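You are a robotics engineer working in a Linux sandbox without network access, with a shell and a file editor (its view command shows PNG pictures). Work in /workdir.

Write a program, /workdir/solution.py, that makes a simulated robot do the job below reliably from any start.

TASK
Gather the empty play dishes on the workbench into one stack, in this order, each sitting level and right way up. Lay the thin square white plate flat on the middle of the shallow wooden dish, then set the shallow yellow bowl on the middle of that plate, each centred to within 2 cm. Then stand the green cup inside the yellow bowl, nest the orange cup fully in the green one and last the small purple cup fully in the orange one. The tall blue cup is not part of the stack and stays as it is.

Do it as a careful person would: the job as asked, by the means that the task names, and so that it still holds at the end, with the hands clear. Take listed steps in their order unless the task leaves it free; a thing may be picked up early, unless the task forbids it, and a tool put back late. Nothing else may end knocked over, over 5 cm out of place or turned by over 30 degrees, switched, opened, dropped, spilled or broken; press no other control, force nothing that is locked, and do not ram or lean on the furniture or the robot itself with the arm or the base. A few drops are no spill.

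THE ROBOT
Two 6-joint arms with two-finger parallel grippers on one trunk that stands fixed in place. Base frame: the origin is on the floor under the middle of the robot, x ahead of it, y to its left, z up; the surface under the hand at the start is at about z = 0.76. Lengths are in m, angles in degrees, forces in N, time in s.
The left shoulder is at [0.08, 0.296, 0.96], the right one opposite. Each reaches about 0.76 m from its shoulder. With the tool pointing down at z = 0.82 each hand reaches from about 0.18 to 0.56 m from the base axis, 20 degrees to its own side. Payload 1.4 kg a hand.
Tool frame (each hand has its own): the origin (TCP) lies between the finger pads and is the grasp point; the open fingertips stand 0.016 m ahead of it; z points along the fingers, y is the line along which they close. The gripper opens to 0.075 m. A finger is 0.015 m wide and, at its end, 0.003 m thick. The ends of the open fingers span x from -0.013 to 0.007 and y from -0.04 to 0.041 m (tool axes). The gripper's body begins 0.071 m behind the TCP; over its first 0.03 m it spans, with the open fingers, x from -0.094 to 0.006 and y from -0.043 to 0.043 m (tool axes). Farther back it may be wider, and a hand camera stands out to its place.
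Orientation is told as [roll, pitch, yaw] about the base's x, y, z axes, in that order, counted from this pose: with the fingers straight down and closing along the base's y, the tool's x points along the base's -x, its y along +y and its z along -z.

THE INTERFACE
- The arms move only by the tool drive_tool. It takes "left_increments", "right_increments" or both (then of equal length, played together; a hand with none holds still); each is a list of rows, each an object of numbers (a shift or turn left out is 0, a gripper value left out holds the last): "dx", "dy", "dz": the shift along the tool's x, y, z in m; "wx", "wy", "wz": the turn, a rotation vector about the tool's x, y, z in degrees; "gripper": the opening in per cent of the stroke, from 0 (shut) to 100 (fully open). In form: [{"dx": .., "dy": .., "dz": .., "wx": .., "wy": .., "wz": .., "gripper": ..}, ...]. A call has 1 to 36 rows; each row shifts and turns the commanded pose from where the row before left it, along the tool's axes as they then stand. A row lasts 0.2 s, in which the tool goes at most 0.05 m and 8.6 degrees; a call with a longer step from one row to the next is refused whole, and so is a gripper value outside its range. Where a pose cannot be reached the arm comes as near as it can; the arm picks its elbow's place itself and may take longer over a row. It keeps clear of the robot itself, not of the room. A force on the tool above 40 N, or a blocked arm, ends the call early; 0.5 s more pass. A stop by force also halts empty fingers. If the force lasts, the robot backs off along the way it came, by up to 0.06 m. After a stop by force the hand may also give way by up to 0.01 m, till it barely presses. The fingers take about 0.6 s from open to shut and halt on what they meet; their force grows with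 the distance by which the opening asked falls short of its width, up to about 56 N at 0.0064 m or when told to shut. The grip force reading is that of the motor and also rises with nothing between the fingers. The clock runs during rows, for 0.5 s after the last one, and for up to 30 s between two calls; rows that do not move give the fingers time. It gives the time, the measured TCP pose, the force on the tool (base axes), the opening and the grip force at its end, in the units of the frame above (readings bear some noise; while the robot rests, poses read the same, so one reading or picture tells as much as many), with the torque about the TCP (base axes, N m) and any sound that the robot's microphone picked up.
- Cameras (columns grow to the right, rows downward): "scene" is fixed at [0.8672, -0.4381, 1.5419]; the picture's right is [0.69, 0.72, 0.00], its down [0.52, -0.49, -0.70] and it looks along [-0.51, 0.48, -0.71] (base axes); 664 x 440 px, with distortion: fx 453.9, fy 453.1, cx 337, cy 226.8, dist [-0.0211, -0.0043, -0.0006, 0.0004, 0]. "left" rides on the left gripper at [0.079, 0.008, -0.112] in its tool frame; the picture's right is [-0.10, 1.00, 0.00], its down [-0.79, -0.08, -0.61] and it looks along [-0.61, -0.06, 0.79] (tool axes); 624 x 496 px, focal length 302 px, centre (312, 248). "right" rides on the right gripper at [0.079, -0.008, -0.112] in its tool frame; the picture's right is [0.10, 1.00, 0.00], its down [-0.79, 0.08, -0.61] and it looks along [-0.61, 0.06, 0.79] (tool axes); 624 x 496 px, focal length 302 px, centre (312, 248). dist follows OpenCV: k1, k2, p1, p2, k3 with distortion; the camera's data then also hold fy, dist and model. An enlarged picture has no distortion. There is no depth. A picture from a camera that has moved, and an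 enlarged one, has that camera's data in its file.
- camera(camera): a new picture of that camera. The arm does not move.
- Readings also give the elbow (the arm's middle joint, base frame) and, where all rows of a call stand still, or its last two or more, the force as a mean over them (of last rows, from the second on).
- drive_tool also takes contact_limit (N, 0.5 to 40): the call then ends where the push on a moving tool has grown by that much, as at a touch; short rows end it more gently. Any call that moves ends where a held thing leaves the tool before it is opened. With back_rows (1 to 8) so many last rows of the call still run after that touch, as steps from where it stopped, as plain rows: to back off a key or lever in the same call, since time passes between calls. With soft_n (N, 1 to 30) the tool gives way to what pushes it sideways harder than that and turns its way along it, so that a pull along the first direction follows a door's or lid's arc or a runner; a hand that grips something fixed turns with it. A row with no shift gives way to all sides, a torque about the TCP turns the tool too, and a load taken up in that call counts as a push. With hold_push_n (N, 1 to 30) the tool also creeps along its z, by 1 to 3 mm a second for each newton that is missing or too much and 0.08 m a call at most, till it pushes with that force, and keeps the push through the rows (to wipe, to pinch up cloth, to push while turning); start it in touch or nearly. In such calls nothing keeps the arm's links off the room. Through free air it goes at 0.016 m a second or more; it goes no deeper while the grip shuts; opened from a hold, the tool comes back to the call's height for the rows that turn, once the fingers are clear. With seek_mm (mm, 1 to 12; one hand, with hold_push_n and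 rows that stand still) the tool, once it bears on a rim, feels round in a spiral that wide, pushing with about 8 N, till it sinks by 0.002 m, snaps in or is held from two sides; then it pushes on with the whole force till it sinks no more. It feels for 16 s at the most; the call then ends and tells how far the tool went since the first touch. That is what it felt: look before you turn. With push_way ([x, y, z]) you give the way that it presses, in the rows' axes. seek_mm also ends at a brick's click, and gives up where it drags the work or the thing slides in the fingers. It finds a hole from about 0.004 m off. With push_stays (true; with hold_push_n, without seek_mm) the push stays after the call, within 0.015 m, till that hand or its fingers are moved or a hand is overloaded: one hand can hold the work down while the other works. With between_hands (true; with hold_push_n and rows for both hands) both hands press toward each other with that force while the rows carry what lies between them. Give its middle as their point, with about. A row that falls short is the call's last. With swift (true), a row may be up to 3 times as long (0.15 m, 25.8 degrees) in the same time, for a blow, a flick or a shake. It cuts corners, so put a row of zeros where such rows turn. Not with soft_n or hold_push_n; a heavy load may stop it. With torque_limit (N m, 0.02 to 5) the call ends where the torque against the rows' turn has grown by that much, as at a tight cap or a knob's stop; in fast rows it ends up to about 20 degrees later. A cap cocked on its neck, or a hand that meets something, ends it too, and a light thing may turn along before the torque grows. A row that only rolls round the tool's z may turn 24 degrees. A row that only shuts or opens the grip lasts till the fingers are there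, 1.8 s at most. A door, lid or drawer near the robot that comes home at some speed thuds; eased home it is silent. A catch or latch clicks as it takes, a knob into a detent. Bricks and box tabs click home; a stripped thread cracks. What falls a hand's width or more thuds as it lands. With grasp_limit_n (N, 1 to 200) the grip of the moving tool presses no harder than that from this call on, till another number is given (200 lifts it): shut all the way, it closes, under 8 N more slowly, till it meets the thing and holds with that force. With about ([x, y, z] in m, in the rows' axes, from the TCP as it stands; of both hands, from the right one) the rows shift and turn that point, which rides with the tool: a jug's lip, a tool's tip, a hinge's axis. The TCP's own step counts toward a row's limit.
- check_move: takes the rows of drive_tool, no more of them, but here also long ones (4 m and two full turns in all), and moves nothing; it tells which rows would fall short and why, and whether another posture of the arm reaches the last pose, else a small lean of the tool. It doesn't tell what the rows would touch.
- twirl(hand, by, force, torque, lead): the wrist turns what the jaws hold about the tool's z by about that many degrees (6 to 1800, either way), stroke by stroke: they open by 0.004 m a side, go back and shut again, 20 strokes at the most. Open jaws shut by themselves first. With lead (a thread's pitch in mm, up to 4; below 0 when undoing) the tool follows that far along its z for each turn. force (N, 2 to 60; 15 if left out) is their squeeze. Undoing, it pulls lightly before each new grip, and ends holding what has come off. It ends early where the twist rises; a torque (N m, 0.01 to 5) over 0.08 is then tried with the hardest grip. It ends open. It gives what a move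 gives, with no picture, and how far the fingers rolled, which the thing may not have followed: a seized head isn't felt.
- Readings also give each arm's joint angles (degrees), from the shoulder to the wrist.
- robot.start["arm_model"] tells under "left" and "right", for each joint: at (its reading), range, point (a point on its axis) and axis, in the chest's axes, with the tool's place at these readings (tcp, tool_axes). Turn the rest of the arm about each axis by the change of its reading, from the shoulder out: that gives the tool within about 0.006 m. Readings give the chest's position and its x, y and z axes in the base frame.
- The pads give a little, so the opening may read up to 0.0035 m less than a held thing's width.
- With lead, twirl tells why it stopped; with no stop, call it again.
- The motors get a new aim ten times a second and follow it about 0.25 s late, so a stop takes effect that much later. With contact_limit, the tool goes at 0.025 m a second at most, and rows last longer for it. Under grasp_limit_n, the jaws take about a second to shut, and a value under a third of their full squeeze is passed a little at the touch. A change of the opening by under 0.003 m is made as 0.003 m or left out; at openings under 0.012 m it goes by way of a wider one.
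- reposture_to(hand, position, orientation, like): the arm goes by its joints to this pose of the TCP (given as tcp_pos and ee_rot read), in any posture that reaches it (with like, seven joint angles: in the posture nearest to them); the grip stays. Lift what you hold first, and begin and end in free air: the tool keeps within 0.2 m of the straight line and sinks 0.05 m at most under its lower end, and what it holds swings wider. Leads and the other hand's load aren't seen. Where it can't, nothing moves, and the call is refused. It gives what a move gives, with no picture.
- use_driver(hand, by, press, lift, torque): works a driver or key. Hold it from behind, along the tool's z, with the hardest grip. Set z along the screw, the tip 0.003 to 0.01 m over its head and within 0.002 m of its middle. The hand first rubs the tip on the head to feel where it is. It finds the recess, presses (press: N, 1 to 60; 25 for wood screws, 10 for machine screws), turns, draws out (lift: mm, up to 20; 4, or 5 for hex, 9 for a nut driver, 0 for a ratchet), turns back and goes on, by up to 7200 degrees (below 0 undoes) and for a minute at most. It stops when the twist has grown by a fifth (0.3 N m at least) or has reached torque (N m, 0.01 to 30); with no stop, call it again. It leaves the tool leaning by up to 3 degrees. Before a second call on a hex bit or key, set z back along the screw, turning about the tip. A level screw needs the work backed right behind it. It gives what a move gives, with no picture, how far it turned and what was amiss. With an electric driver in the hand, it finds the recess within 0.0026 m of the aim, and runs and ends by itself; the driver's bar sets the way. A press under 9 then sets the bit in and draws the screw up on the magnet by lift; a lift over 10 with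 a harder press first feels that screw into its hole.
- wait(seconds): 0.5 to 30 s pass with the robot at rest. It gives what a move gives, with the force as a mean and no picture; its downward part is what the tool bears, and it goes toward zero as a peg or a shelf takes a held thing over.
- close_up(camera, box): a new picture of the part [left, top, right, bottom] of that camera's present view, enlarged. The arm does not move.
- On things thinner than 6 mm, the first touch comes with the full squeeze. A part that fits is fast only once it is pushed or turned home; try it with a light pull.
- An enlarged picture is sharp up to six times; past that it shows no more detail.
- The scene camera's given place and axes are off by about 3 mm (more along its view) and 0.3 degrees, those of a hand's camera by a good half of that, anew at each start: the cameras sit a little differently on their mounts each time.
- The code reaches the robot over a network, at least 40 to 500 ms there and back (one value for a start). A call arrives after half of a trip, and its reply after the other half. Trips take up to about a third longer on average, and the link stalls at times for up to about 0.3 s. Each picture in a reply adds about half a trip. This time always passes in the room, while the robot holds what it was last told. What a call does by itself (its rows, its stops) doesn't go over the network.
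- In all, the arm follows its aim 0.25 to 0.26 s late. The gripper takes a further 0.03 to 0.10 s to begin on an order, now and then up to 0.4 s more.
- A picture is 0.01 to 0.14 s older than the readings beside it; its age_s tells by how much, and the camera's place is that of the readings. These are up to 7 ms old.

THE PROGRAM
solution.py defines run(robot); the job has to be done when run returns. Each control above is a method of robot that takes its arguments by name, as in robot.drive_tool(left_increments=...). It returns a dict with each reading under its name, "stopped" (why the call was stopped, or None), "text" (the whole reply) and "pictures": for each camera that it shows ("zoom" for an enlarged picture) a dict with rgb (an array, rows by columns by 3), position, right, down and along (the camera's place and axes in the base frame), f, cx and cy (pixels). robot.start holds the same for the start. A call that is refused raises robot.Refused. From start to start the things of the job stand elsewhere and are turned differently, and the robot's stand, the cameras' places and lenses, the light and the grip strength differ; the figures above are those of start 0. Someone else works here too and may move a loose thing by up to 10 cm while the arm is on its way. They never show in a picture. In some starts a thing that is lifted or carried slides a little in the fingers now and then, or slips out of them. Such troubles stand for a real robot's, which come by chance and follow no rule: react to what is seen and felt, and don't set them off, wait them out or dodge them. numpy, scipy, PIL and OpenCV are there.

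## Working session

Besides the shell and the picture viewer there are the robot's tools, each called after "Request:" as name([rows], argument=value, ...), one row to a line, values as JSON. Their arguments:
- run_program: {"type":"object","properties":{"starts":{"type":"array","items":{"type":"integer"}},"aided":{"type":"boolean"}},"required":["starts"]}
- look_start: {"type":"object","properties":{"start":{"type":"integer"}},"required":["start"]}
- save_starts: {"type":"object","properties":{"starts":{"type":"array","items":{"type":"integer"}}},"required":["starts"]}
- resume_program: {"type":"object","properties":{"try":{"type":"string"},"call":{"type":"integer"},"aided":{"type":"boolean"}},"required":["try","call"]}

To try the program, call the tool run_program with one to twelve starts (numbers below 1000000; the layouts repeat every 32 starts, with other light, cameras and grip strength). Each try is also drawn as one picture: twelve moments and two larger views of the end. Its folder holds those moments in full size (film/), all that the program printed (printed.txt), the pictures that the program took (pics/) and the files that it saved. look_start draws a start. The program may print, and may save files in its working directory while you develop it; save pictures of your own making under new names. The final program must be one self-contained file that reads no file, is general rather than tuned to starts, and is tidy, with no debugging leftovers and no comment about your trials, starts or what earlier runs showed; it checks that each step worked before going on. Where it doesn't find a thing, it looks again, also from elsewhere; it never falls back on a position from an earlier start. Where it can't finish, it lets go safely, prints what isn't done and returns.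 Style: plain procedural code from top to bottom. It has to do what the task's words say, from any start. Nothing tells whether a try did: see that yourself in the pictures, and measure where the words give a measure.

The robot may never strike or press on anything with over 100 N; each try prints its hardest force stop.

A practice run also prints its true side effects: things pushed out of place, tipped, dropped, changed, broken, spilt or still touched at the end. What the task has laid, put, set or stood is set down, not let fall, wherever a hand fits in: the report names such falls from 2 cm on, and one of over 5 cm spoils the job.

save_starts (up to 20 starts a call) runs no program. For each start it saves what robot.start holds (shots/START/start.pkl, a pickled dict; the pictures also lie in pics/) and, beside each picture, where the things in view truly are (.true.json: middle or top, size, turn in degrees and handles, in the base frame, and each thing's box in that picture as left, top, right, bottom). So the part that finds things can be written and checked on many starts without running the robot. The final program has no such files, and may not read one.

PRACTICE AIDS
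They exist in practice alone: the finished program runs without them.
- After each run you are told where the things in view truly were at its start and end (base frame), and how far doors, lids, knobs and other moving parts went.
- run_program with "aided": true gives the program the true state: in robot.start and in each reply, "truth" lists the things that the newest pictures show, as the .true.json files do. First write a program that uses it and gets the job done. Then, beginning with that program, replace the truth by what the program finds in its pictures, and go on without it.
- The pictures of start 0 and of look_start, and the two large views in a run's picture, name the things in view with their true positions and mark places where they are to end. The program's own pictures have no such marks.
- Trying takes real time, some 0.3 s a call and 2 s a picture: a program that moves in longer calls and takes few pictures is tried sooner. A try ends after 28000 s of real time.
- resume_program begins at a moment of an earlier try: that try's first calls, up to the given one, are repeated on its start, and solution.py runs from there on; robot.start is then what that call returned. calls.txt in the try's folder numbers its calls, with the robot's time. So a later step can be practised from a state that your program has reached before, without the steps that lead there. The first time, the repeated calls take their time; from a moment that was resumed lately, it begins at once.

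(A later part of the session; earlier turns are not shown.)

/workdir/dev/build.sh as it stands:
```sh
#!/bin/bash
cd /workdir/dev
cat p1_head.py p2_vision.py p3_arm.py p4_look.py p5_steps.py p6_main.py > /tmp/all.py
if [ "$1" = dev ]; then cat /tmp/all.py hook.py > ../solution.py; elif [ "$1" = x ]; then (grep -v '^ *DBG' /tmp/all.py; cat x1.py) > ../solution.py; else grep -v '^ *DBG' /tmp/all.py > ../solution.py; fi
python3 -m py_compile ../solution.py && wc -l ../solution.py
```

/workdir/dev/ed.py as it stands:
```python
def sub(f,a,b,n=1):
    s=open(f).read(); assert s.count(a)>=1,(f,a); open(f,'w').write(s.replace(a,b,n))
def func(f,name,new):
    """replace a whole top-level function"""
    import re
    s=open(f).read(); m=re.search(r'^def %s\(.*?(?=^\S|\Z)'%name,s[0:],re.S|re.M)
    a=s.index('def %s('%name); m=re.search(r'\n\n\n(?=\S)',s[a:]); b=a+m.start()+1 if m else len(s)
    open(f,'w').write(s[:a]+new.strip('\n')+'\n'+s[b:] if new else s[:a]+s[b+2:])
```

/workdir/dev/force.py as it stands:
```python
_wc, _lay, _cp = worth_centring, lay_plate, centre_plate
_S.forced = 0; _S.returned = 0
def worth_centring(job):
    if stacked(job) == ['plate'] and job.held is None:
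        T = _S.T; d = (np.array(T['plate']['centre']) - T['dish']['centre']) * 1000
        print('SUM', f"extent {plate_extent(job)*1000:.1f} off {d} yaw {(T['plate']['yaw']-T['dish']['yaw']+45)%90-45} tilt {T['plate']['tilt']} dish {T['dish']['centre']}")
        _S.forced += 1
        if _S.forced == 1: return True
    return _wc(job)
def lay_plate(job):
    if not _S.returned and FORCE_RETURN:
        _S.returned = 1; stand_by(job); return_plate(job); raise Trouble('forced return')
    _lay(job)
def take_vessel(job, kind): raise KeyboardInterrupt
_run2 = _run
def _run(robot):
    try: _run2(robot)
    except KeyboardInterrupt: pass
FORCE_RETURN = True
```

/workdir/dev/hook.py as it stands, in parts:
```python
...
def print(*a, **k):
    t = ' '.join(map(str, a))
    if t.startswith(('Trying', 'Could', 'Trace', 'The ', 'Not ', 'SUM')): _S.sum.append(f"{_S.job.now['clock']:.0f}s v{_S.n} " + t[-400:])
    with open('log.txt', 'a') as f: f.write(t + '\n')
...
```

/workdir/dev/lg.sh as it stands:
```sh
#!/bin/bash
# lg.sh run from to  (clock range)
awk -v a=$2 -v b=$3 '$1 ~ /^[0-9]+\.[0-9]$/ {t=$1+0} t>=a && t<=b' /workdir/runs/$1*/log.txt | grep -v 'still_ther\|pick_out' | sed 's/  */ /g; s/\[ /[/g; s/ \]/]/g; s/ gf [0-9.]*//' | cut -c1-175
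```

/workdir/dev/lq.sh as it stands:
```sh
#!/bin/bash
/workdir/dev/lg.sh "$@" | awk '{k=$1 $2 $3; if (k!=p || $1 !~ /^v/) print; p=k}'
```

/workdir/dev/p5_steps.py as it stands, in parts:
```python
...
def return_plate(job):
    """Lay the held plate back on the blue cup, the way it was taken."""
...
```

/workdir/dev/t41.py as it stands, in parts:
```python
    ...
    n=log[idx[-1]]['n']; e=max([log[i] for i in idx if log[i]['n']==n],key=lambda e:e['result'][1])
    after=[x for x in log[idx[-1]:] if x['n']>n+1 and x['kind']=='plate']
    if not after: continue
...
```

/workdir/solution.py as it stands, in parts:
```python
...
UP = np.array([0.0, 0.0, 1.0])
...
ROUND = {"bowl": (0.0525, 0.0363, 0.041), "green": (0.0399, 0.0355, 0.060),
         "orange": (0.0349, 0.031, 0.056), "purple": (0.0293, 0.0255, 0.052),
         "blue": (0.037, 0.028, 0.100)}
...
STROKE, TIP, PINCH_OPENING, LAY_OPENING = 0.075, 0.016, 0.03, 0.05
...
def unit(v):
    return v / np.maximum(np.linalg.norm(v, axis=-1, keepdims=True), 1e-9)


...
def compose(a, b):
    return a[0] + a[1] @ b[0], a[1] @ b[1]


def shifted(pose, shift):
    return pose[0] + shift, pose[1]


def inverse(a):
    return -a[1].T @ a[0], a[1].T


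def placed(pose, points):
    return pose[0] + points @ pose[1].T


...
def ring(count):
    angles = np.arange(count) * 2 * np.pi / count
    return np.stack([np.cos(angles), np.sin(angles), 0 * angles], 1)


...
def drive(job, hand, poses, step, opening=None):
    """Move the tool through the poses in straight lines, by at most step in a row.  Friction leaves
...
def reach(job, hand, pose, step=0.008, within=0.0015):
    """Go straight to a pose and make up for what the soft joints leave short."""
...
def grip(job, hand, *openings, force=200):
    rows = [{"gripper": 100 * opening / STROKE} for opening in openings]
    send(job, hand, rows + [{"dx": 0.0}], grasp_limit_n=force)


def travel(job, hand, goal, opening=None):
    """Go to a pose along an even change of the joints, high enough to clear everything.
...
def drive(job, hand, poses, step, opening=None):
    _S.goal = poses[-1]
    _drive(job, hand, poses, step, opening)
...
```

```bash
cd /workdir; python3 - <<'E'
import cv2,glob,numpy as np
print([f.split('/')[-1] for f in sorted(glob.glob('runs/058_start227/film/*'))],[f.split('/')[-1] for f in sorted(glob.glob('runs/058_start203/film/*'))])
ims=[cv2.imread('runs/058_start302/film/02_44s.png')]
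for s,t in ((227,55),(203,56)):
    f=min(glob.glob(f'runs/058_start{s}/film/*'),key=lambda f:abs(int(f.split('_')[-1][:-5])-t)); print(f); ims.append(cv2.imread(f))
ims+= [cv2.imread(f) for f in ('runs/058_start302/v012.jpg','runs/058_start227/v014.jpg','runs/058_start203/v012.jpg')]
ims=[cv2.resize(i,(620,440)) for i in ims]
cv2.imwrite('/tmp/a.png',np.vstack([np.hstack(ims[:3]),np.hstack(ims[3:])]))
E
for s in 305 310 300; do grep -h "return_plate\|take_plate:grip" runs/058_start$s/log.txt | sed 's/  */ /g' | cut -c1-120 | head -7; done
```

```text
['00_0s.png', '01_11s.png', '02_38s.png', '03_52s.png', '04_66s.png', '05_72s.png', '06_91s.png', '07_111s.png', '08_121s.png', '09_130s.png', '10_149s.png', '11_152s.png'] ['00_0s.png', '01_14s.png', '02_42s.png', '03_68s.png', '04_83s.png', '05_115s.png', '06_143s.png', '07_173s.png', '08_196s.png', '09_237s.png', '10_278s.png', '11_320s.png']
runs/058_start227/film/03_52s.png
runs/058_start203/film/03_68s.png
 43.6 take_plate:grip r rows 11 at [ 518.3 -228.8 885.7] miss [ 1.1 0. -2.6] F [-1.1 0.4 1. ] open 3.0 gf 53.9 q [ 32 42
 49.3 return_plate:travel r rows 5 at [ 518.4 -228.6 923.8] miss [ 0.1 0.2 -0.3] F [0. 0.4 1. ] open 3.0 gf 54.6 q [ 32 
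 51.9 return_plate:reach r rows 9 at [ 518. -228.6 885.2] miss [-0.3 0.2 1.1] F [-0.5 -0.1 0.6] open 3.0 gf 53.8 q [ 32 
 53.0 return_plate:grip r rows 2 at [ 517.2 -229.3 884.9] miss [-1.1 -0.5 0.8] F [-2.3 -1.9 1.7] open 3.5 gf 14.5 q [ 32
 55.8 return_plate:grip r rows 10 at [ 517.9 -229.2 884.7] miss [-0.4 -0.4 0.6] F [-0.6 0.6 1.2] open 75.1 gf 0.1 q [ 32
 58.5 return_plate:drive r rows 10 at [ 484.1 -191. 882.9] miss [ 0.8 2.1 -1.2] F [-0.3 -2.2 0.7] open 75.1 gf 0.0 q [ 3
 90.4 take_plate:grip r rows 11 at [ 517.5 -230.4 885.6] miss [-1. -1.2 -2.7] F [-1.8 -0.7 1.1] open 3.0 gf 54.0 q [ 32 
 34.2 take_plate:grip r rows 11 at [ 564.9 -279.7 887.1] miss [-1.4 0.5 -1.2] F [-0.2 0. 0.7] open 3.2 gf 49.7 q [-17 55
 39.2 return_plate:travel r rows 5 at [ 564.3 -280.6 925.1] miss [-0.6 -0.9 1.6] F [0.3 0.1 1.2] open 3.2 gf 50.0 q [-17
 41.8 return_plate:reach r rows 10 at [ 565.5 -279.2 883.1] miss [ 0.6 0.5 -0.4] F [-2.1 -0.9 2.4] open 3.2 gf 50.2 q [-
 42.8 return_plate:grip r rows 2 at [ 565.6 -279.1 883.1] miss [ 0.7 0.6 -0.4] F [-1.7 -0.8 1.9] open 3.5 gf 13.5 q [-17
 45.7 return_plate:grip r rows 10 at [ 564.2 -279.2 880.4] miss [-0.7 0.5 -3.1] F [-0.9 0.6 0.8] open 74.9 gf 0.1 q [-17
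 48.3 return_plate:drive r rows 10 at [ 540.4 -322. 884.6] miss [1.2 0.6 1.1] F [-3.7 2.7 1.1] open 74.9 gf 0.0 q [-22 5
 76.2 take_plate:grip r rows 11 at [ 568.1 -275.5 886.6] miss [ 0. 0.9 -1.1] F [-4.2 1.1 0.9] open 3.2 gf 49.9 q [-16 56
 35.4 take_plate:grip r rows 11 at [ 566.9 -288. 888.4] miss [ 1.4 -0.3 1.5] F [-1.9 0.7 1.8] open 3.1 gf 56.0 q [-17 51
 40.8 return_plate:travel r rows 6 at [ 566.2 -287.9 912.3] miss [-0.7 0.1 0.7] F [-0.8 0.1 1.3] open 3.1 gf 56.0 q [-17
 43.5 return_plate:reach r rows 10 at [ 567.5 -287.9 872.4] miss [0.6 0.1 0.8] F [-3.8 1. 2.3] open 3.1 gf 56.1 q [-17 5
 44.5 return_plate:grip r rows 2 at [ 567.7 -287.7 872.1] miss [0.8 0.3 0.5] F [-3.4 0.4 1.9] open 3.6 gf 14.3 q [-17 54
 47.6 return_plate:grip r rows 10 at [ 567.6 -288.2 872.3] miss [ 0.7 -0.2 0.7] F [ 0.9 -0.4 -0.6] open 74.8 gf 0.0 q [-
 50.3 return_plate:drive r rows 10 at [ 532.1 -323.7 869.9] miss [ 0.6 -0.4 -1.7] F [ 0.9 0. -3. ] open 74.8 gf 0.1 q [-
 81.6 take_plate:grip r rows 11 at [ 568.8 -285.3 884.5] miss [ 0.2 -0.4 -2.5] F [-2.6 0. 0.7] open 3.1 gf 55.8 q [-17 5
```

View /tmp/a.png

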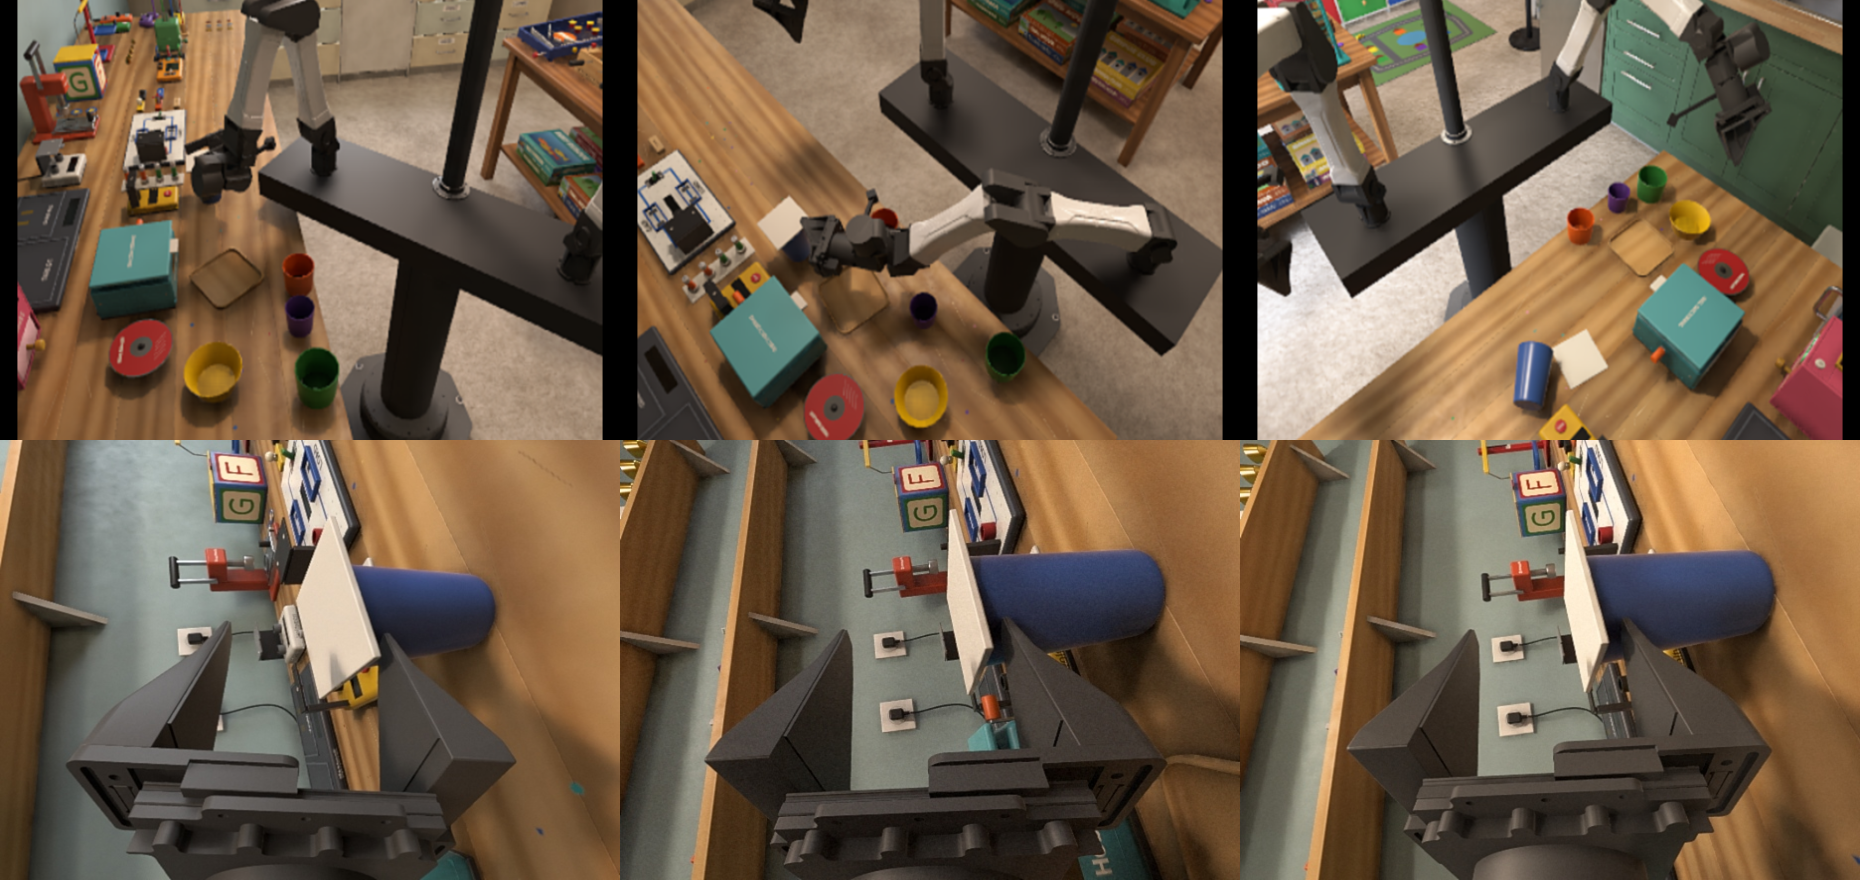

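```bash
cd /workdir/dev; cat > /tmp/e.py <<'E'
from ed import *
func('p5_steps.py','return_plate','''def return_plate(job):
    """Lay the held plate back on the blue cup, a little short, so that the lower finger opens past the rim."""
    held, hand = job.held, job.held.hand
    job.error[hand] = held.error
    back = -unit(held.taken[1][:, 2] * [1, 1, 0])
    pose = shifted(held.taken, 0.012 * back)
    rim = placed(held.source, ROUND["blue"][0] * ring(16))
    pose = shifted(pose, placed(inverse(compose(pose, held.pose)), rim)[:, 2].max() * UP)
    travel(job, hand, shifted(pose, 0.04 * UP))
    reach(job, hand, pose, 0.005, within=0.003)
    job.things["plate"], job.held = shifted(held.source, 0.012 * back), None
    job.refuge = hand, shifted(pose, 0.05 * back)
    grip(job, hand, 0.0, force=12)
    grip(job, hand, *np.linspace(0.008, STROKE, 9))
    drive(job, hand, [job.refuge[1]], 0.006)
    job.refuge = None
''')
E
PYTHONPATH=. python3 /tmp/e.py; sed -i 's/^FORCE_RETURN = .*/FORCE_RETURN = False/; s/if _S.forced == 1: return True/return False/' force.py; ./build.sh dev; cat force.py >> ../solution.py
```

```text
1700 ../solution.py
```

Request:
run_program(starts=[302,305,310,300,213,216,226,230,227,219], aided=true)

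```text
start 302: the program ran to its end; ended at 89 s after 54 calls; force stops 0; side effects: none; picture: runs/059_start302/film.png
truly, at the start (base frame, m): art tile middle [0.212, -0.566, 0.862], turned 45.0 degrees; coin dish middle [0.395, -0.344, 0.766], turned 77.0 degrees; bubble trough middle [0.585, -0.199, 0.781], turned -36.0 degrees; big nesting cup middle [0.492, -0.035, 0.79], turned -26.0 degrees; bubble cup top [0.585, -0.199, 0.764], turned -36.0 degrees; middle nesting cup middle [0.318, -0.198, 0.788], turned 3.0 degrees; nest cup top [0.492, -0.035, 0.764], turned -26.0 degrees; small nesting cup middle [0.401, -0.136, 0.786], turned -73.0 degrees; nest cup top [0.318, -0.198, 0.764], turned 3.0 degrees; plastic cup middle [0.212, -0.566, 0.81], turned 45.0 degrees; cell tester test button middle [0.29, -0.643, 0.789], slid to -0.0 (shut 0.0, open 0.003); rechargeable cell middle [0.214, -0.701, 0.791], turned -135.0 degrees; cell tester contact flap middle [0.347, -0.7, 0.84], turned to -0.0 degrees (shut 0.0, open 115.0); rechargeable cell middle [0.243, -0.731, 0.791], turned -135.0 degrees; cell tester middle [0.318, -0.672, 0.798], turned -135.0 degrees; disc polisher crank middle [0.442, -0.562, 0.822], turned to 0.0 degrees (shut 0.0, open 360.0)
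truly, at the end (base frame, m): art tile middle [0.411, -0.341, 0.77], turned 93.0 degrees; coin dish middle [0.395, -0.344, 0.766], turned 77.0 degrees; bubble trough middle [0.585, -0.199, 0.781], turned -36.0 degrees; big nesting cup middle [0.492, -0.035, 0.79], turned -26.0 degrees; bubble cup top [0.585, -0.199, 0.764], turned -36.0 degrees; middle nesting cup middle [0.318, -0.198, 0.788], turned 3.0 degrees; nest cup top [0.492, -0.035, 0.764], turned -26.0 degrees; small nesting cup middle [0.401, -0.136, 0.786], turned -73.0 degrees; nest cup top [0.318, -0.198, 0.764], turned 3.0 degrees; plastic cup middle [0.212, -0.566, 0.81], turned 46.0 degrees; disc polisher crank middle [0.442, -0.562, 0.822], turned to 0.0 degrees (shut 0.0, open 360.0); cell tester contact flap middle [0.347, -0.7, 0.84], turned to -0.0 degrees (shut 0.0, open 115.0); disc polisher lid middle [0.511, -0.488, 0.849], turned to -0.0 degrees (shut 0.0, open 100.0); cell tester test button middle [0.29, -0.643, 0.789], slid to -0.0 (shut 0.0, open 0.003); cell tester middle [0.318, -0.672, 0.798], turned -135.0 degrees; disc polisher middle [0.513, -0.491, 0.801], turned -135.0 degrees
truly, parts that move: cell tester test button slides from 0 (shut) to 3 (open) mm: -0 at the start, -0 to -0 on the way, -0 at the end; cell tester contact flap turns from 0 (shut) to 115 (open) degrees: -0 at the start, -0 to -0 on the way, -0 at the end; disc polisher crank turns from 0 (shut) to 360 (open) degrees: 0 at the start, 0 to 0 on the way, 0 at the end; disc polisher lid turns from 0 (shut) to 100 (open) degrees: -0 at the start, -0 to -0 on the way, -0 at the end; orange bench drawer slides from 0 (shut) to 400 (open) mm: 0 at the start, 0 to 0 on the way, 0 at the end
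39s v13 Trying again: the plate is not seen in the fingers.
88s v20 SUM extent 66.2 off [16.  3.  4.] yaw 16.0 tilt 5 dish [0.395, -0.344, 0.766]

start 305: the program ran to its end; ended at 101 s after 59 calls; force stops 0; side effects: none; picture: runs/059_start305/film.png
truly, at the start (base frame, m): art tile middle [0.55, -0.25, 0.862], turned 90.0 degrees; coin dish middle [0.528, -0.004, 0.766], turned -160.0 degrees; bubble trough middle [0.539, 0.18, 0.781], turned -177.0 degrees; big nesting cup middle [0.383, 0.143, 0.79], turned -4.0 degrees; bubble cup top [0.539, 0.18, 0.764], turned -177.0 degrees; middle nesting cup middle [0.383, -0.144, 0.788], turned -54.0 degrees; nest cup top [0.383, 0.143, 0.764], turned -4.0 degrees; small nesting cup middle [0.369, -0.021, 0.786], turned -68.0 degrees; nest cup top [0.383, -0.144, 0.764], turned -54.0 degrees; plastic cup middle [0.55, -0.25, 0.81], turned 90.0 degrees
truly, at the end (base frame, m): art tile middle [0.537, -0.002, 0.766], turned -155.0 degrees; coin dish middle [0.528, -0.004, 0.766], turned -160.0 degrees; bubble trough middle [0.539, 0.18, 0.781], turned -177.0 degrees; big nesting cup middle [0.383, 0.143, 0.79], turned -4.0 degrees; bubble cup top [0.539, 0.18, 0.764], turned -177.0 degrees; middle nesting cup middle [0.383, -0.144, 0.788], turned -54.0 degrees; nest cup top [0.383, 0.143, 0.764], turned -4.0 degrees; small nesting cup middle [0.369, -0.021, 0.786], turned -68.0 degrees; nest cup top [0.383, -0.144, 0.764], turned -54.0 degrees
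truly, parts that move: disc polisher lid turns from 0 (shut) to 100 (open) degrees: -0 at the start, -0 to -0 on the way, -0 at the end; disc polisher crank turns from 0 (shut) to 360 (open) degrees: 0 at the start, 0 to 0 on the way, 0 at the end; cell tester contact flap turns from 0 (shut) to 115 (open) degrees: -0 at the start, -0 to -0 on the way, -0 at the end; circuit board contact flap turns from 0 (shut) to 115 (open) degrees: -0 at the start, -0 to -0 on the way, -0 at the end
100s v25 SUM extent 58.2 off [9. 2. 0.] yaw 5.0 tilt 0 dish [0.528, -0.004, 0.766]

start 310: the program ran to its end; ended at 85 s after 54 calls; force stops 0; side effects: none; picture: runs/059_start310/film.png
truly, at the start (base frame, m): art tile middle [0.6, -0.25, 0.862], turned 90.0 degrees; coin dish middle [0.567, -0.017, 0.766], turned -55.0 degrees; bubble trough middle [0.601, 0.148, 0.781], turned 3.0 degrees; big nesting cup middle [0.466, 0.285, 0.79], turned -68.0 degrees; bubble cup top [0.601, 0.148, 0.764], turned 3.0 degrees; middle nesting cup middle [0.43, 0.033, 0.788], turned 90.0 degrees; small nesting cup middle [0.499, 0.153, 0.786], turned 173.0 degrees; nest cup top [0.43, 0.033, 0.764], turned 90.0 degrees; plastic cup middle [0.6, -0.25, 0.81], turned 90.0 degrees
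truly, at the end (base frame, m): art tile middle [0.568, -0.015, 0.766], turned 28.0 degrees; coin dish middle [0.565, -0.018, 0.766], turned -55.0 degrees; bubble trough middle [0.601, 0.148, 0.781], turned 3.0 degrees; big nesting cup middle [0.466, 0.285, 0.79], turned -68.0 degrees; bubble cup top [0.601, 0.148, 0.764], turned 3.0 degrees; middle nesting cup middle [0.43, 0.033, 0.788], turned 90.0 degrees; small nesting cup middle [0.499, 0.153, 0.786], turned 173.0 degrees
truly, parts that move: cell tester test button slides from 0 (shut) to 3 (open) mm: -0 at the start, -0 to -0 on the way, -0 at the end; circuit board contact flap turns from 0 (shut) to 115 (open) degrees: -0 at the start, -0 to -0 on the way, -0 at the end; cell tester contact flap turns from 0 (shut) to 115 (open) degrees: -0 at the start, -0 to -0 on the way, -0 at the end; disc polisher lid turns from 0 (shut) to 100 (open) degrees: -0 at the start, -0 to -0 on the way, -0 at the end; disc polisher crank turns from 0 (shut) to 360 (open) degrees: 0 at the start, 0 to 0 on the way, 0 at the end
85s v18 SUM extent 54.5 off [3. 3. 0.] yaw -7.0 tilt 0 dish [0.565, -0.018, 0.766]

start 300: the program ran to its end; ended at 85 s after 50 calls; force stops 0; side effects: none; picture: runs/059_start300/film.png
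truly, at the start (base frame, m): art tile middle [0.6, -0.25, 0.862], turned 90.0 degrees; coin dish middle [0.566, 0.007, 0.766], turned -121.0 degrees; bubble trough middle [0.593, 0.246, 0.781], turned -121.0 degrees; big nesting cup middle [0.511, 0.403, 0.79], turned 104.0 degrees; bubble cup top [0.593, 0.246, 0.764], turned -121.0 degrees; middle nesting cup middle [0.421, 0.08, 0.788], turned -4.0 degrees; nest cup top [0.511, 0.403, 0.764], turned 104.0 degrees; small nesting cup middle [0.422, 0.179, 0.786], turned 133.0 degrees; plastic cup middle [0.6, -0.25, 0.81], turned 90.0 degrees
truly, at the end (base frame, m): art tile middle [0.568, 0.015, 0.766], turned 52.0 degrees; coin dish middle [0.566, 0.007, 0.766], turned -121.0 degrees; bubble trough middle [0.593, 0.246, 0.781], turned -121.0 degrees; big nesting cup middle [0.511, 0.403, 0.79], turned 104.0 degrees; bubble cup top [0.593, 0.246, 0.764], turned -121.0 degrees; middle nesting cup middle [0.421, 0.08, 0.788], turned -4.0 degrees; nest cup top [0.511, 0.403, 0.764], turned 104.0 degrees; small nesting cup middle [0.422, 0.179, 0.786], turned 133.0 degrees
truly, parts that move: cell tester test button slides from 0 (shut) to 3 (open) mm: -0 at the start, -0 to -0 on the way, -0 at the end; circuit board contact flap turns from 0 (shut) to 115 (open) degrees: -0 at the start, -0 to -0 on the way, -0 at the end; cell tester contact flap turns from 0 (shut) to 115 (open) degrees: -0 at the start, -0 to -0 on the way, -0 at the end; disc polisher lid turns from 0 (shut) to 100 (open) degrees: -0 at the start, -0 to -0 on the way, -0 at the end; disc polisher crank turns from 0 (shut) to 360 (open) degrees: 0 at the start, 0 to 0 on the way, 0 at the end
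84s v21 SUM extent 58.3 off [2. 8. 0.] yaw -7.0 tilt 0 dish [0.566, 0.007, 0.766]

start 213: the program ran to its end; ended at 98 s after 65 calls; force stops 0; side effects: none; picture: runs/059_start213/film.png
truly, at the start (base frame, m): art tile middle [0.55, -0.2, 0.862], turned 90.0 degrees; coin dish middle [0.519, 0.046, 0.766], turned -144.0 degrees; bubble trough middle [0.542, 0.268, 0.781], turned 1.0 degrees; big nesting cup middle [0.453, 0.418, 0.79], turned 30.0 degrees; bubble cup top [0.542, 0.268, 0.764], turned 1.0 degrees; middle nesting cup middle [0.404, 0.21, 0.788], turned 79.0 degrees; nest cup top [0.453, 0.418, 0.764], turned 30.0 degrees; small nesting cup middle [0.44, 0.302, 0.786], turned -179.0 degrees; nest cup top [0.404, 0.21, 0.764], turned 79.0 degrees; plastic cup middle [0.55, -0.2, 0.81], turned 90.0 degrees; rechargeable cell middle [0.647, -0.295, 0.791], turned -90.0 degrees; circuit board contact flap middle [0.71, -0.402, 0.83], turned to -0.0 degrees (shut 0.0, open 115.0); rechargeable cell middle [0.689, -0.295, 0.791], turned -90.0 degrees
truly, at the end (base frame, m): art tile middle [0.523, 0.053, 0.766], turned 115.0 degrees; coin dish middle [0.519, 0.046, 0.766], turned -144.0 degrees; bubble trough middle [0.542, 0.268, 0.781], turned 1.0 degrees; big nesting cup middle [0.453, 0.418, 0.79], turned 30.0 degrees; bubble cup top [0.542, 0.268, 0.764], turned 1.0 degrees; middle nesting cup middle [0.404, 0.21, 0.788], turned 79.0 degrees; nest cup top [0.453, 0.418, 0.764], turned 30.0 degrees; small nesting cup middle [0.44, 0.302, 0.786], turned -179.0 degrees; nest cup top [0.404, 0.21, 0.764], turned 79.0 degrees
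truly, parts that move: circuit board contact flap turns from 0 (shut) to 115 (open) degrees: -0 at the start, -0 to -0 on the way, -0 at the end; disc polisher lid turns from 0 (shut) to 100 (open) degrees: -0 at the start, -0 to -0 on the way, -0 at the end; disc polisher crank turns from 0 (shut) to 360 (open) degrees: 0 at the start, 0 to 0 on the way, 0 at the end; counting coin bank reset button slides from 0 (shut) to 3 (open) mm: -0 at the start, -0 to -0 on the way, -0 at the end; cell tester test button slides from 0 (shut) to 3 (open) mm: -0 at the start, -0 to -0 on the way, -0 at the end; cell tester contact flap turns from 0 (shut) to 115 (open) degrees: -0 at the start, -0 to -0 on the way, -0 at the end
97s v31 SUM extent 58.2 off [4. 7. 0.] yaw -11.0 tilt 0 dish [0.519, 0.046, 0.766]

start 216: the program ran to its end; ended at 92 s after 54 calls; force stops 0; side effects: none; picture: runs/059_start216/film.png
truly, at the start (base frame, m): art tile middle [0.5, -0.25, 0.862], turned 90.0 degrees; coin dish middle [0.538, -0.052, 0.766], turned 76.0 degrees; bubble trough middle [0.556, 0.201, 0.781], turned -168.0 degrees; big nesting cup middle [0.466, 0.338, 0.79], turned 159.0 degrees; bubble cup top [0.556, 0.201, 0.764], turned -168.0 degrees; middle nesting cup middle [0.323, -0.086, 0.788], turned 112.0 degrees; nest cup top [0.466, 0.338, 0.764], turned 159.0 degrees; small nesting cup middle [0.406, 0.131, 0.786], turned 9.0 degrees; nest cup top [0.323, -0.086, 0.764], turned 112.0 degrees; plastic cup middle [0.5, -0.25, 0.81], turned 90.0 degrees; rechargeable cell middle [0.597, -0.345, 0.791], turned -90.0 degrees; circuit board contact flap middle [0.66, -0.452, 0.83], turned to -0.0 degrees (shut 0.0, open 115.0); rechargeable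 cell middle [0.639, -0.345, 0.791], turned -90.0 degrees; cell tester test button middle [0.61, -0.25, 0.789], slid to -0.0 (shut 0.0, open 0.003)
truly, at the end (base frame, m): art tile middle [0.548, -0.053, 0.766], turned 68.0 degrees; coin dish middle [0.538, -0.052, 0.766], turned 76.0 degrees; bubble trough middle [0.556, 0.201, 0.781], turned -168.0 degrees; big nesting cup middle [0.466, 0.338, 0.79], turned 159.0 degrees; bubble cup top [0.556, 0.201, 0.764], turned -168.0 degrees; middle nesting cup middle [0.323, -0.086, 0.788], turned 112.0 degrees; nest cup top [0.466, 0.338, 0.764], turned 159.0 degrees; small nesting cup middle [0.406, 0.131, 0.786], turned 9.0 degrees; nest cup top [0.323, -0.086, 0.764], turned 112.0 degrees; plastic cup middle [0.5, -0.25, 0.81], turned 90.0 degrees
truly, parts that move: circuit board contact flap turns from 0 (shut) to 115 (open) degrees: -0 at the start, -0 to -0 on the way, -0 at the end; cell tester test button slides from 0 (shut) to 3 (open) mm: -0 at the start, -0 to -0 on the way, -0 at the end; disc polisher lid turns from 0 (shut) to 100 (open) degrees: -0 at the start, -0 to -0 on the way, -0 at the end; counting coin bank reset button slides from 0 (shut) to 3 (open) mm: -0 at the start, -0 to -0 on the way, -0 at the end; disc polisher crank turns from 0 (shut) to 360 (open) degrees: 0 at the start, 0 to 0 on the way, 0 at the end; cell tester contact flap turns from 0 (shut) to 115 (open) degrees: -0 at the start, -0 to -0 on the way, -0 at the end
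91s v21 SUM extent 60.5 off [10. -1.  0.] yaw -8.0 tilt 0 dish [0.538, -0.052, 0.766]

start 226: the program ran to its end; ended at 94 s after 51 calls; force stops 0; side effects: none; picture: runs/059_start226/film.png
truly, at the start (base frame, m): art tile middle [0.5, -0.25, 0.862], turned 90.0 degrees; coin dish middle [0.469, 0.018, 0.766], turned 118.0 degrees; bubble trough middle [0.495, 0.2, 0.781], turned 5.0 degrees; big nesting cup middle [0.465, 0.405, 0.79], turned -143.0 degrees; bubble cup top [0.495, 0.2, 0.764], turned 5.0 degrees; middle nesting cup middle [0.314, 0.071, 0.788], turned 68.0 degrees; nest cup top [0.465, 0.405, 0.764], turned -143.0 degrees; small nesting cup middle [0.345, 0.2, 0.786], turned -86.0 degrees; nest cup top [0.314, 0.071, 0.764], turned 68.0 degrees; plastic cup middle [0.5, -0.25, 0.81], turned 90.0 degrees; rechargeable cell middle [0.597, -0.345, 0.791], turned -90.0 degrees; circuit board contact flap middle [0.66, -0.452, 0.83], turned to -0.0 degrees (shut 0.0, open 115.0); game disc middle [0.64, 0.207, 0.791], turned -90.0 degrees; rechargeable cell middle [0.639, -0.345, 0.791], turned -90.0 degrees; cell tester test button middle [0.61, -0.25, 0.789], slid to -0.0 (shut 0.0, open 0.003); disc stand middle [0.64, 0.207, 0.778], turned 90.0 degrees
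truly, at the end (base frame, m): art tile middle [0.475, 0.02, 0.766], turned 112.0 degrees; coin dish middle [0.469, 0.018, 0.766], turned 118.0 degrees; bubble trough middle [0.495, 0.2, 0.781], turned 5.0 degrees; big nesting cup middle [0.465, 0.405, 0.79], turned -143.0 degrees; bubble cup top [0.495, 0.2, 0.764], turned 5.0 degrees; middle nesting cup middle [0.314, 0.071, 0.788], turned 68.0 degrees; nest cup top [0.465, 0.405, 0.764], turned -143.0 degrees; small nesting cup middle [0.345, 0.2, 0.786], turned -86.0 degrees; plastic cup middle [0.5, -0.25, 0.81], turned 90.0 degrees; circuit board contact flap middle [0.66, -0.452, 0.83], turned to -0.0 degrees (shut 0.0, open 115.0); rechargeable cell middle [0.597, -0.345, 0.791], turned -90.0 degrees
truly, parts that move: circuit board contact flap turns from 0 (shut) to 115 (open) degrees: -0 at the start, -0 to -0 on the way, -0 at the end; cell tester test button slides from 0 (shut) to 3 (open) mm: -0 at the start, -0 to -0 on the way, -0 at the end; disc polisher lid turns from 0 (shut) to 100 (open) degrees: -0 at the start, -0 to -0 on the way, -0 at the end; disc polisher crank turns from 0 (shut) to 360 (open) degrees: 0 at the start, 0 to 0 on the way, 0 at the end; counting coin bank reset button slides from 0 (shut) to 3 (open) mm: -0 at the start, -0 to -0 on the way, -0 at the end; cell tester contact flap turns from 0 (shut) to 115 (open) degrees: -0 at the start, -0 to -0 on the way, -0 at the end; orange bench drawer slides from 0 (shut) to 400 (open) mm: 0 at the start, 0 to 0 on the way, 0 at the end
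93s v17 SUM extent 56.4 off [6. 2. 0.] yaw -6.0 tilt 0 dish [0.469, 0.018, 0.766]

start 230: the program ran to its end; ended at 95 s after 47 calls; force stops 0; side effects: none; picture: runs/059_start230/film.png
truly, at the start (base frame, m): art tile middle [0.6, -0.3, 0.862], turned 90.0 degrees; coin dish middle [0.562, 0.05, 0.766], turned 113.0 degrees; bubble trough middle [0.592, 0.337, 0.781], turned -159.0 degrees; big nesting cup middle [0.465, 0.34, 0.79], turned 88.0 degrees; bubble cup top [0.592, 0.337, 0.764], turned -159.0 degrees; middle nesting cup middle [0.416, 0.054, 0.788], turned 160.0 degrees; nest cup top [0.465, 0.34, 0.764], turned 88.0 degrees; small nesting cup middle [0.428, 0.251, 0.786], turned 13.0 degrees; nest cup top [0.416, 0.054, 0.764], turned 160.0 degrees; plastic cup middle [0.6, -0.3, 0.81], turned 90.0 degrees
truly, at the end (base frame, m): art tile middle [0.564, 0.056, 0.766], turned -156.0 degrees; coin dish middle [0.562, 0.05, 0.766], turned 113.0 degrees; bubble trough middle [0.592, 0.337, 0.781], turned -159.0 degrees; big nesting cup middle [0.465, 0.34, 0.79], turned 88.0 degrees; bubble cup top [0.592, 0.337, 0.764], turned -159.0 degrees; middle nesting cup middle [0.416, 0.054, 0.788], turned 160.0 degrees; nest cup top [0.465, 0.34, 0.764], turned 88.0 degrees; small nesting cup middle [0.428, 0.251, 0.786], turned 13.0 degrees; nest cup top [0.416, 0.054, 0.764], turned 160.0 degrees
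truly, parts that move: cell tester test button slides from 0 (shut) to 3 (open) mm: -0 at the start, -0 to -0 on the way, -0 at the end; cell tester contact flap turns from 0 (shut) to 115 (open) degrees: -0 at the start, -0 to -0 on the way, -0 at the end; disc polisher crank turns from 0 (shut) to 360 (open) degrees: 0 at the start, 0 to 0 on the way, 0 at the end; disc polisher lid turns from 0 (shut) to 100 (open) degrees: -0 at the start, -0 to -0 on the way, -0 at the end; orange bench drawer slides from 0 (shut) to 400 (open) mm: 0 at the start, 0 to 0 on the way, 0 at the end; circuit board contact flap turns from 0 (shut) to 115 (open) degrees: -0 at the start, -0 to -0 on the way, -0 at the end
94s v17 SUM extent 50.7 off [2. 6. 0.] yaw 1.0 tilt 0 dish [0.562, 0.05, 0.766]

start 227: the program ran to its end; ended at 88 s after 52 calls; force stops 0; side effects: none; picture: runs/059_start227/film.png
truly, at the start (base frame, m): art tile middle [0.55, -0.3, 0.862], turned 90.0 degrees; coin dish middle [0.523, -0.124, 0.766], turned 79.0 degrees; bubble trough middle [0.557, 0.13, 0.781], turned -89.0 degrees; big nesting cup middle [0.391, 0.203, 0.79], turned -60.0 degrees; bubble cup top [0.557, 0.13, 0.764], turned -89.0 degrees; middle nesting cup middle [0.378, -0.177, 0.788], turned 160.0 degrees; nest cup top [0.391, 0.203, 0.764], turned -60.0 degrees; small nesting cup middle [0.442, 0.021, 0.786], turned 29.0 degrees; nest cup top [0.378, -0.177, 0.764], turned 160.0 degrees; plastic cup middle [0.55, -0.3, 0.81], turned 90.0 degrees
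truly, at the end (base frame, m): art tile middle [0.529, -0.125, 0.766], turned 80.0 degrees; coin dish middle [0.523, -0.124, 0.766], turned 79.0 degrees; bubble trough middle [0.557, 0.13, 0.781], turned -89.0 degrees; big nesting cup middle [0.391, 0.203, 0.79], turned -60.0 degrees; bubble cup top [0.557, 0.13, 0.764], turned -89.0 degrees; middle nesting cup middle [0.378, -0.177, 0.788], turned 160.0 degrees; nest cup top [0.391, 0.203, 0.764], turned -60.0 degrees; small nesting cup middle [0.442, 0.021, 0.786], turned 29.0 degrees; nest cup top [0.378, -0.177, 0.764], turned 160.0 degrees; plastic cup middle [0.55, -0.3, 0.81], turned 90.0 degrees
truly, parts that move: disc polisher lid turns from 0 (shut) to 100 (open) degrees: -0 at the start, -0 to -0 on the way, -0 at the end; toy safe number button slides from 0 (shut) to 3 (open) mm: -0 at the start, -0 to -0 on the way, -0 at the end; toy safe door turns from 0 (shut) to 110 (open) degrees: 0 at the start, 0 to 0 on the way, 0 at the end; cell tester test button slides from 0 (shut) to 3 (open) mm: -0 at the start, -0 to -0 on the way, -0 at the end; disc polisher crank turns from 0 (shut) to 360 (open) degrees: 0 at the start, 0 to 0 on the way, 0 at the end; cell tester contact flap turns from 0 (shut) to 115 (open) degrees: -0 at the start, -0 to -0 on the way, -0 at the end
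87s v19 SUM extent 51.6 off [ 6. -1.  0.] yaw 1.0 tilt 0 dish [0.523, -0.124, 0.766]

start 219: the program ran to its end; ended at 108 s after 60 calls; force stops 0; side effects: none; picture: runs/059_start219/film.png
truly, at the start (base frame, m): art tile middle [0.5, -0.3, 0.862], turned 90.0 degrees; coin dish middle [0.474, -0.121, 0.766], turned 112.0 degrees; bubble trough middle [0.481, 0.086, 0.781], turned 93.0 degrees; big nesting cup middle [0.503, 0.218, 0.79], turned -3.0 degrees; bubble cup top [0.481, 0.086, 0.764], turned 93.0 degrees; middle nesting cup middle [0.325, -0.121, 0.788], turned 1.0 degrees; nest cup top [0.503, 0.218, 0.764], turned -3.0 degrees; small nesting cup middle [0.377, 0.055, 0.786], turned -178.0 degrees; nest cup top [0.325, -0.121, 0.764], turned 1.0 degrees; plastic cup middle [0.5, -0.3, 0.81], turned 90.0 degrees; cell tester test button middle [0.61, -0.3, 0.789], slid to -0.0 (shut 0.0, open 0.003); disc polisher lid middle [0.701, -0.1, 0.849], turned to -0.0 degrees (shut 0.0, open 100.0); rechargeable cell middle [0.597, -0.395, 0.791], turned -90.0 degrees; disc polisher crank middle [0.705, -0.2, 0.822], turned to 0.0 degrees (shut 0.0, open 360.0); cell tester middle [0.65, -0.3, 0.798], turned -90.0 degrees
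truly, at the end (base frame, m): art tile middle [0.481, -0.131, 0.766], turned 111.0 degrees; coin dish middle [0.474, -0.121, 0.766], turned 112.0 degrees; bubble trough middle [0.481, 0.086, 0.781], turned 93.0 degrees; big nesting cup middle [0.503, 0.218, 0.79], turned -3.0 degrees; bubble cup top [0.481, 0.086, 0.764], turned 93.0 degrees; middle nesting cup middle [0.325, -0.121, 0.788], turned 1.0 degrees; nest cup top [0.503, 0.218, 0.764], turned -3.0 degrees; small nesting cup middle [0.377, 0.055, 0.786], turned -178.0 degrees; nest cup top [0.325, -0.121, 0.764], turned 1.0 degrees; plastic cup middle [0.502, -0.302, 0.81], turned 90.0 degrees; rechargeable cell middle [0.597, -0.395, 0.791], turned -90.0 degrees; circuit board contact flap middle [0.66, -0.502, 0.83], turned to -0.0 degrees (shut 0.0, open 115.0)
truly, parts that move: cell tester test button slides from 0 (shut) to 3 (open) mm: -0 at the start, -0 to -0 on the way, -0 at the end; disc polisher lid turns from 0 (shut) to 100 (open) degrees: -0 at the start, -0 to -0 on the way, -0 at the end; disc polisher crank turns from 0 (shut) to 360 (open) degrees: 0 at the start, 0 to 0 on the way, 0 at the end; circuit board contact flap turns from 0 (shut) to 115 (open) degrees: -0 at the start, -0 to -0 on the way, -0 at the end; counting coin bank reset button slides from 0 (shut) to 3 (open) mm: -0 at the start, -0 to -0 on the way, -0 at the end; toy safe number button slides from 0 (shut) to 3 (open) mm: -0 at the start, -0 to -0 on the way, -0 at the end; cell tester contact flap turns from 0 (shut) to 115 (open) degrees: -0 at the start, -0 to -0 on the way, -0 at the end
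107s v22 SUM extent 57.5 off [  7. -10.   0.] yaw -1.0 tilt 0 dish [0.474, -0.121, 0.766]
```

```bash
cd /workdir; sed -i "s/if x\['n'\]>n+1 and/if x['n']>n+1 and/" dev/t41.py; echo "slope startyaw start(ahead,side) end(ahead,side) yaw tilt side"; python3 dev/t41.py 058 059; dev/lq.sh 059_start302 36 86 | cut -c1-150; python3 dev/show.py 059_start302 12 13 16 17 18 20
```

```text
slope startyaw start(ahead,side) end(ahead,side) yaw tilt side
058_start300 [ 56.2  15.6 -12.9  -1.9   8.4   1.5  -8.    0.    1. ]
058_start305 [ 56.4  14.9 -15.1   9.4   9.5   0.3  -6.    0.   -1. ]
058_start310 [54.8 14.6 -7.5 -5.8  3.1  2.8 -8.   0.   1. ]
059_start213 [ 55.4  16.3  -3.6   0.1   7.4   3.3 -11.    0.    1. ]
059_start216 [ 58.   14.6 -13.8  -6.5   9.9   1.4  -8.    0.    1. ]
059_start219 [55.1 15.3 -9.3 -3.7 11.9 -2.7  1.   0.  -1. ]
059_start226 [54.4 15.8 -7.3 -5.2  6.2 -1.1 -6.   0.   1. ]
059_start227 [ 40.2  11.1 -19.6  -1.3  -0.2  -6.1  -1.    0.   -1. ]
059_start230 [50.6 13.6 -7.  -4.   4.2 -4.7 -1.   0.  -1. ]
059_start300 [ 54.9  15.5 -13.4  -1.    7.9   2.4  -7.    0.    1. ]
059_start302 [ 44.6  14.1 -18.4 -13.2  -6.5 -14.9 -16.    5.   -1. ]
059_start305 [ 55.7  14.8 -13.8   8.8   9.1   1.2  -5.    0.   -1. ]
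059_start310 [ 55.8  13.7 -10.4  -6.1   4.2   0.7  -7.    0.    1. ]
[ 53.2  14.6 -11.7  -2.3   5.8  -1.2  -6.4   0.4   0.1] [5.  1.3 4.5 5.9 4.7 4.8 4.3 1.3 1. ]
 38.6 lay_plate:travel r rows 25 at [378.6 -294.4 882.5] miss [0.4 1.9 -0.6] F [0.5 -0.7 1.2] open 3.0 q [15 12 119 39 -43 32] 
 v013 watch_plat plate a 0.10 s 0.77 dp [3.6 -6. 0.4] dr [-1.1 -1.1 1.4] | true [394. -354. 850.] tilt 59 err [10.1 16.4 -5.7]
Trying again: the plate is not seen in the fingers.
 40.3 back_off:grip r rows 3 at [378.5 -294.4 882.4] miss [0.3 1.9 -0.7] F [0.4 -0.2 1.3] open 3.0 q [15 12 119 39 -43 32] 
 41.3 back_off:drive r rows 2 at [378. -295. 881.5] miss [-0.6 -0.6 -1.] F [0.2 1.5 0.9] open 3.0 q [15 12 119 39 -43 32] 
 47.0 stand_by:travel r rows 25 at [214.1 -507.6 946.] miss [1.4 -3. -1.6] F [-0.1 0.7 1.3] open 3.0 q [-21 -2 143 15 -71 -21] 
 v015 fit_level dish a 0.83 s 1.00 dp [0.5 0.6 -0.2] dr [-0. -0.3 0.1] | true [395. -344. 766.] tilt 0 err [-1.1 9. -0.7]
 53.5 lay_plate:travel r rows 26 at [380.6 -284.7 869.2] miss [0.1 0.1 -1.5] F [-0.6 -0.4 1.3] open 3.0 q [21 24 113 47 -54 37] 
 v016 watch_plat plate a 0.00 s 0.69 dp [0. 0. 0.] dr [0. 0. 0.] | true [398. -351. 846.] tilt 45 err [3.1 22.5 -8.7]
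 error right [-0.6 1.5 -3.2] [-3. 6.1 -1.4]
 v016 fit_level dish a 0.68 s 0.84 dp [0.2 0. -0.1] dr [0.1 -0.1 -0.3] | true [395. -344. 766.] tilt 0 err [-0.9 9. -0.6]
 55.7 lay_plate:reach r rows 5 at [381.2 -286.7 847.9] miss [0.7 -1.8 1.2] F [-0.2 -1.8 1.5] open 3.0 q [22 25 114 41 -50 37] 
 56.7 lay_plate:reach r rows 2 at [380.4 -285.5 846.3] miss [-0.1 -0.6 -0.4] F [0.1 0. 1.4] open 3.0 q [22 25 114 41 -50 37] 
 v017 watch_plat plate a 0.36 s 0.70 dp [0.4 0.9 -0.1] dr [0.3 -0.2 -0.3] | true [406. -330. 818.] tilt 50 err [-4.5 2.2 -4.3]
 error right [-9.7 6.7 -3.6] [-4.7 8.1 -3.5]
 v017 fit_level dish a 0.72 s 0.78 dp [-0.4 0.3 -0.] dr [0. -0.2 0.5] | true [395. -344. 766.] tilt 0 err [-1.4 9.3 -0.5]
 58.8 lay_plate:reach r rows 4 at [380.9 -283.5 839.2] miss [0.4 1.4 1.4] F [1.6 1.8 -0.6] open 3.0 q [21 24 118 32 -49 32] 
 59.8 lay_plate:reach r rows 2 at [379. -284. 835.8] miss [-1.5 0.9 -2.] F [0. 0.1 1.] open 3.0 q [21 24 118 31 -49 32] 
 60.8 lay_plate:reach r rows 2 at [380.3 -285.2 837.3] miss [-0.2 -0.3 -0.5] F [-2.4 0.1 0.5] open 3.0 q [21 25 117 33 -49 32] 
 62.1 lay_plate:touch_down r rows 3 at [382.9 -285.3 834.7] miss [2.6 -0.1 2.4] F [0.1 1. 1.8] open 3.0 q [21 25 117 31 -49 32] 
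 63.3 lay_plate:touch_down r rows 3 at [383.8 -286.7 833.3] miss [0.9 -1.4 3.6] F [-0.4 0.7 2.7] open 3.0 q [21 26 117 31 -50 32] 
 64.5 lay_plate:touch_down r rows 3 at [384.6 -288.4 831.3] miss [0.8 -1.7 3.] F [0. 0.3 4.4] open 3.0 q [21 26 118 30 -51 32] 
 error right [-9.7 6.7 -7.2] [-4.7 8.1 -3.5]
 66.0 lay_plate:drive r rows 4 at [376.5 -283. 839.4] miss [-4. 1.9 0.7] F [-0.2 0.6 -2.8] open 3.0 q [21 23 117 34 -47 32] 
 v018 watch_plat plate a 0.78 s 0.63 dp [-6.4 -3.4 0.1] dr [-2.9 1.7 0.4] | true [412. -329. 812.] tilt 53 err [-21.9 0.4 -6.5]
 error right [-15.6 5. -8.6] [-7.6 9.7 -3.2]
 v018 fit_level dish a 0.67 s 0.77 dp [0.4 0.2 -0.] dr [0.1 0.1 -0.3] | true [395. -344. 766.] tilt 0 err [-0.7 9.2 -0.5]
 68.0 lay_plate:reach r rows 4 at [381.4 -284.2 836.2] miss [1. 0.7 0.5] F [3.3 2.9 -0.7] open 3.0 q [20 22 118 29 -46 31] 
 69.4 lay_plate:drive r rows 4 at [381.6 -287.4 831.6] miss [1.2 -2.5 2.9] F [-1.3 -0.2 3.4] open 3.0 q [20 23 119 28 -47 31] 
 70.5 let_plate_down:grip r rows 2 at [381.8 -287.4 830.9] miss [1.4 -2.5 2.2] F [-3. 0. 2.4] open 3.6 q [20 24 118 29 -47 31] 
 71.5 let_plate_down:grip r rows 2 at [381.9 -287.3 830.7] miss [1.5 -2.4 2.] F [-2. 1.6 2.3] open 3.8 q [20 24 118 29 -47 31] 
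 73.3 let_plate_down:grip r rows 3 at [381.4 -286. 829.1] miss [1. -1.1 0.4] F [-1.5 0.6 3.1] open 13.7 q [20 24 118 28 -47 31] 
 74.6 let_plate_down:drive r rows 3 at [376.1 -290.4 826.6] miss [-1.8 -0.1 -1.1] F [0.4 1.9 -2.4] open 13.7 q [19 23 120 27 -46 30] 
 76.4 let_plate_down:grip r rows 5 at [376. -290.1 826.6] miss [-1.9 0.2 -1.1] F [2. 1.1 -2.7] open 49.7 q [19 23 120 27 -46 30] 
 78.2 let_plate_down:drive r rows 6 at [379.5 -286.9 810.2] miss [0.1 0.1 -0.3] F [-1.9 -2.5 2.5] open 49.7 q [20 26 120 25 -46 31] 
 80.7 let_plate_down:drive r rows 9 at [392.2 -260.2 810.6] miss [0.1 -0.3 1.1] F [-2.3 -2. 0.5] open 49.7 q [23 30 113 30 -46 35] 
 82.3 let_plate_down:drive r rows 5 at [393.5 -255.3 860.9] miss [-0.8 0. 1.4] F [-0.2 -1.1 -1.6] open 49.7 q [24 24 108 42 -47 36] 
```

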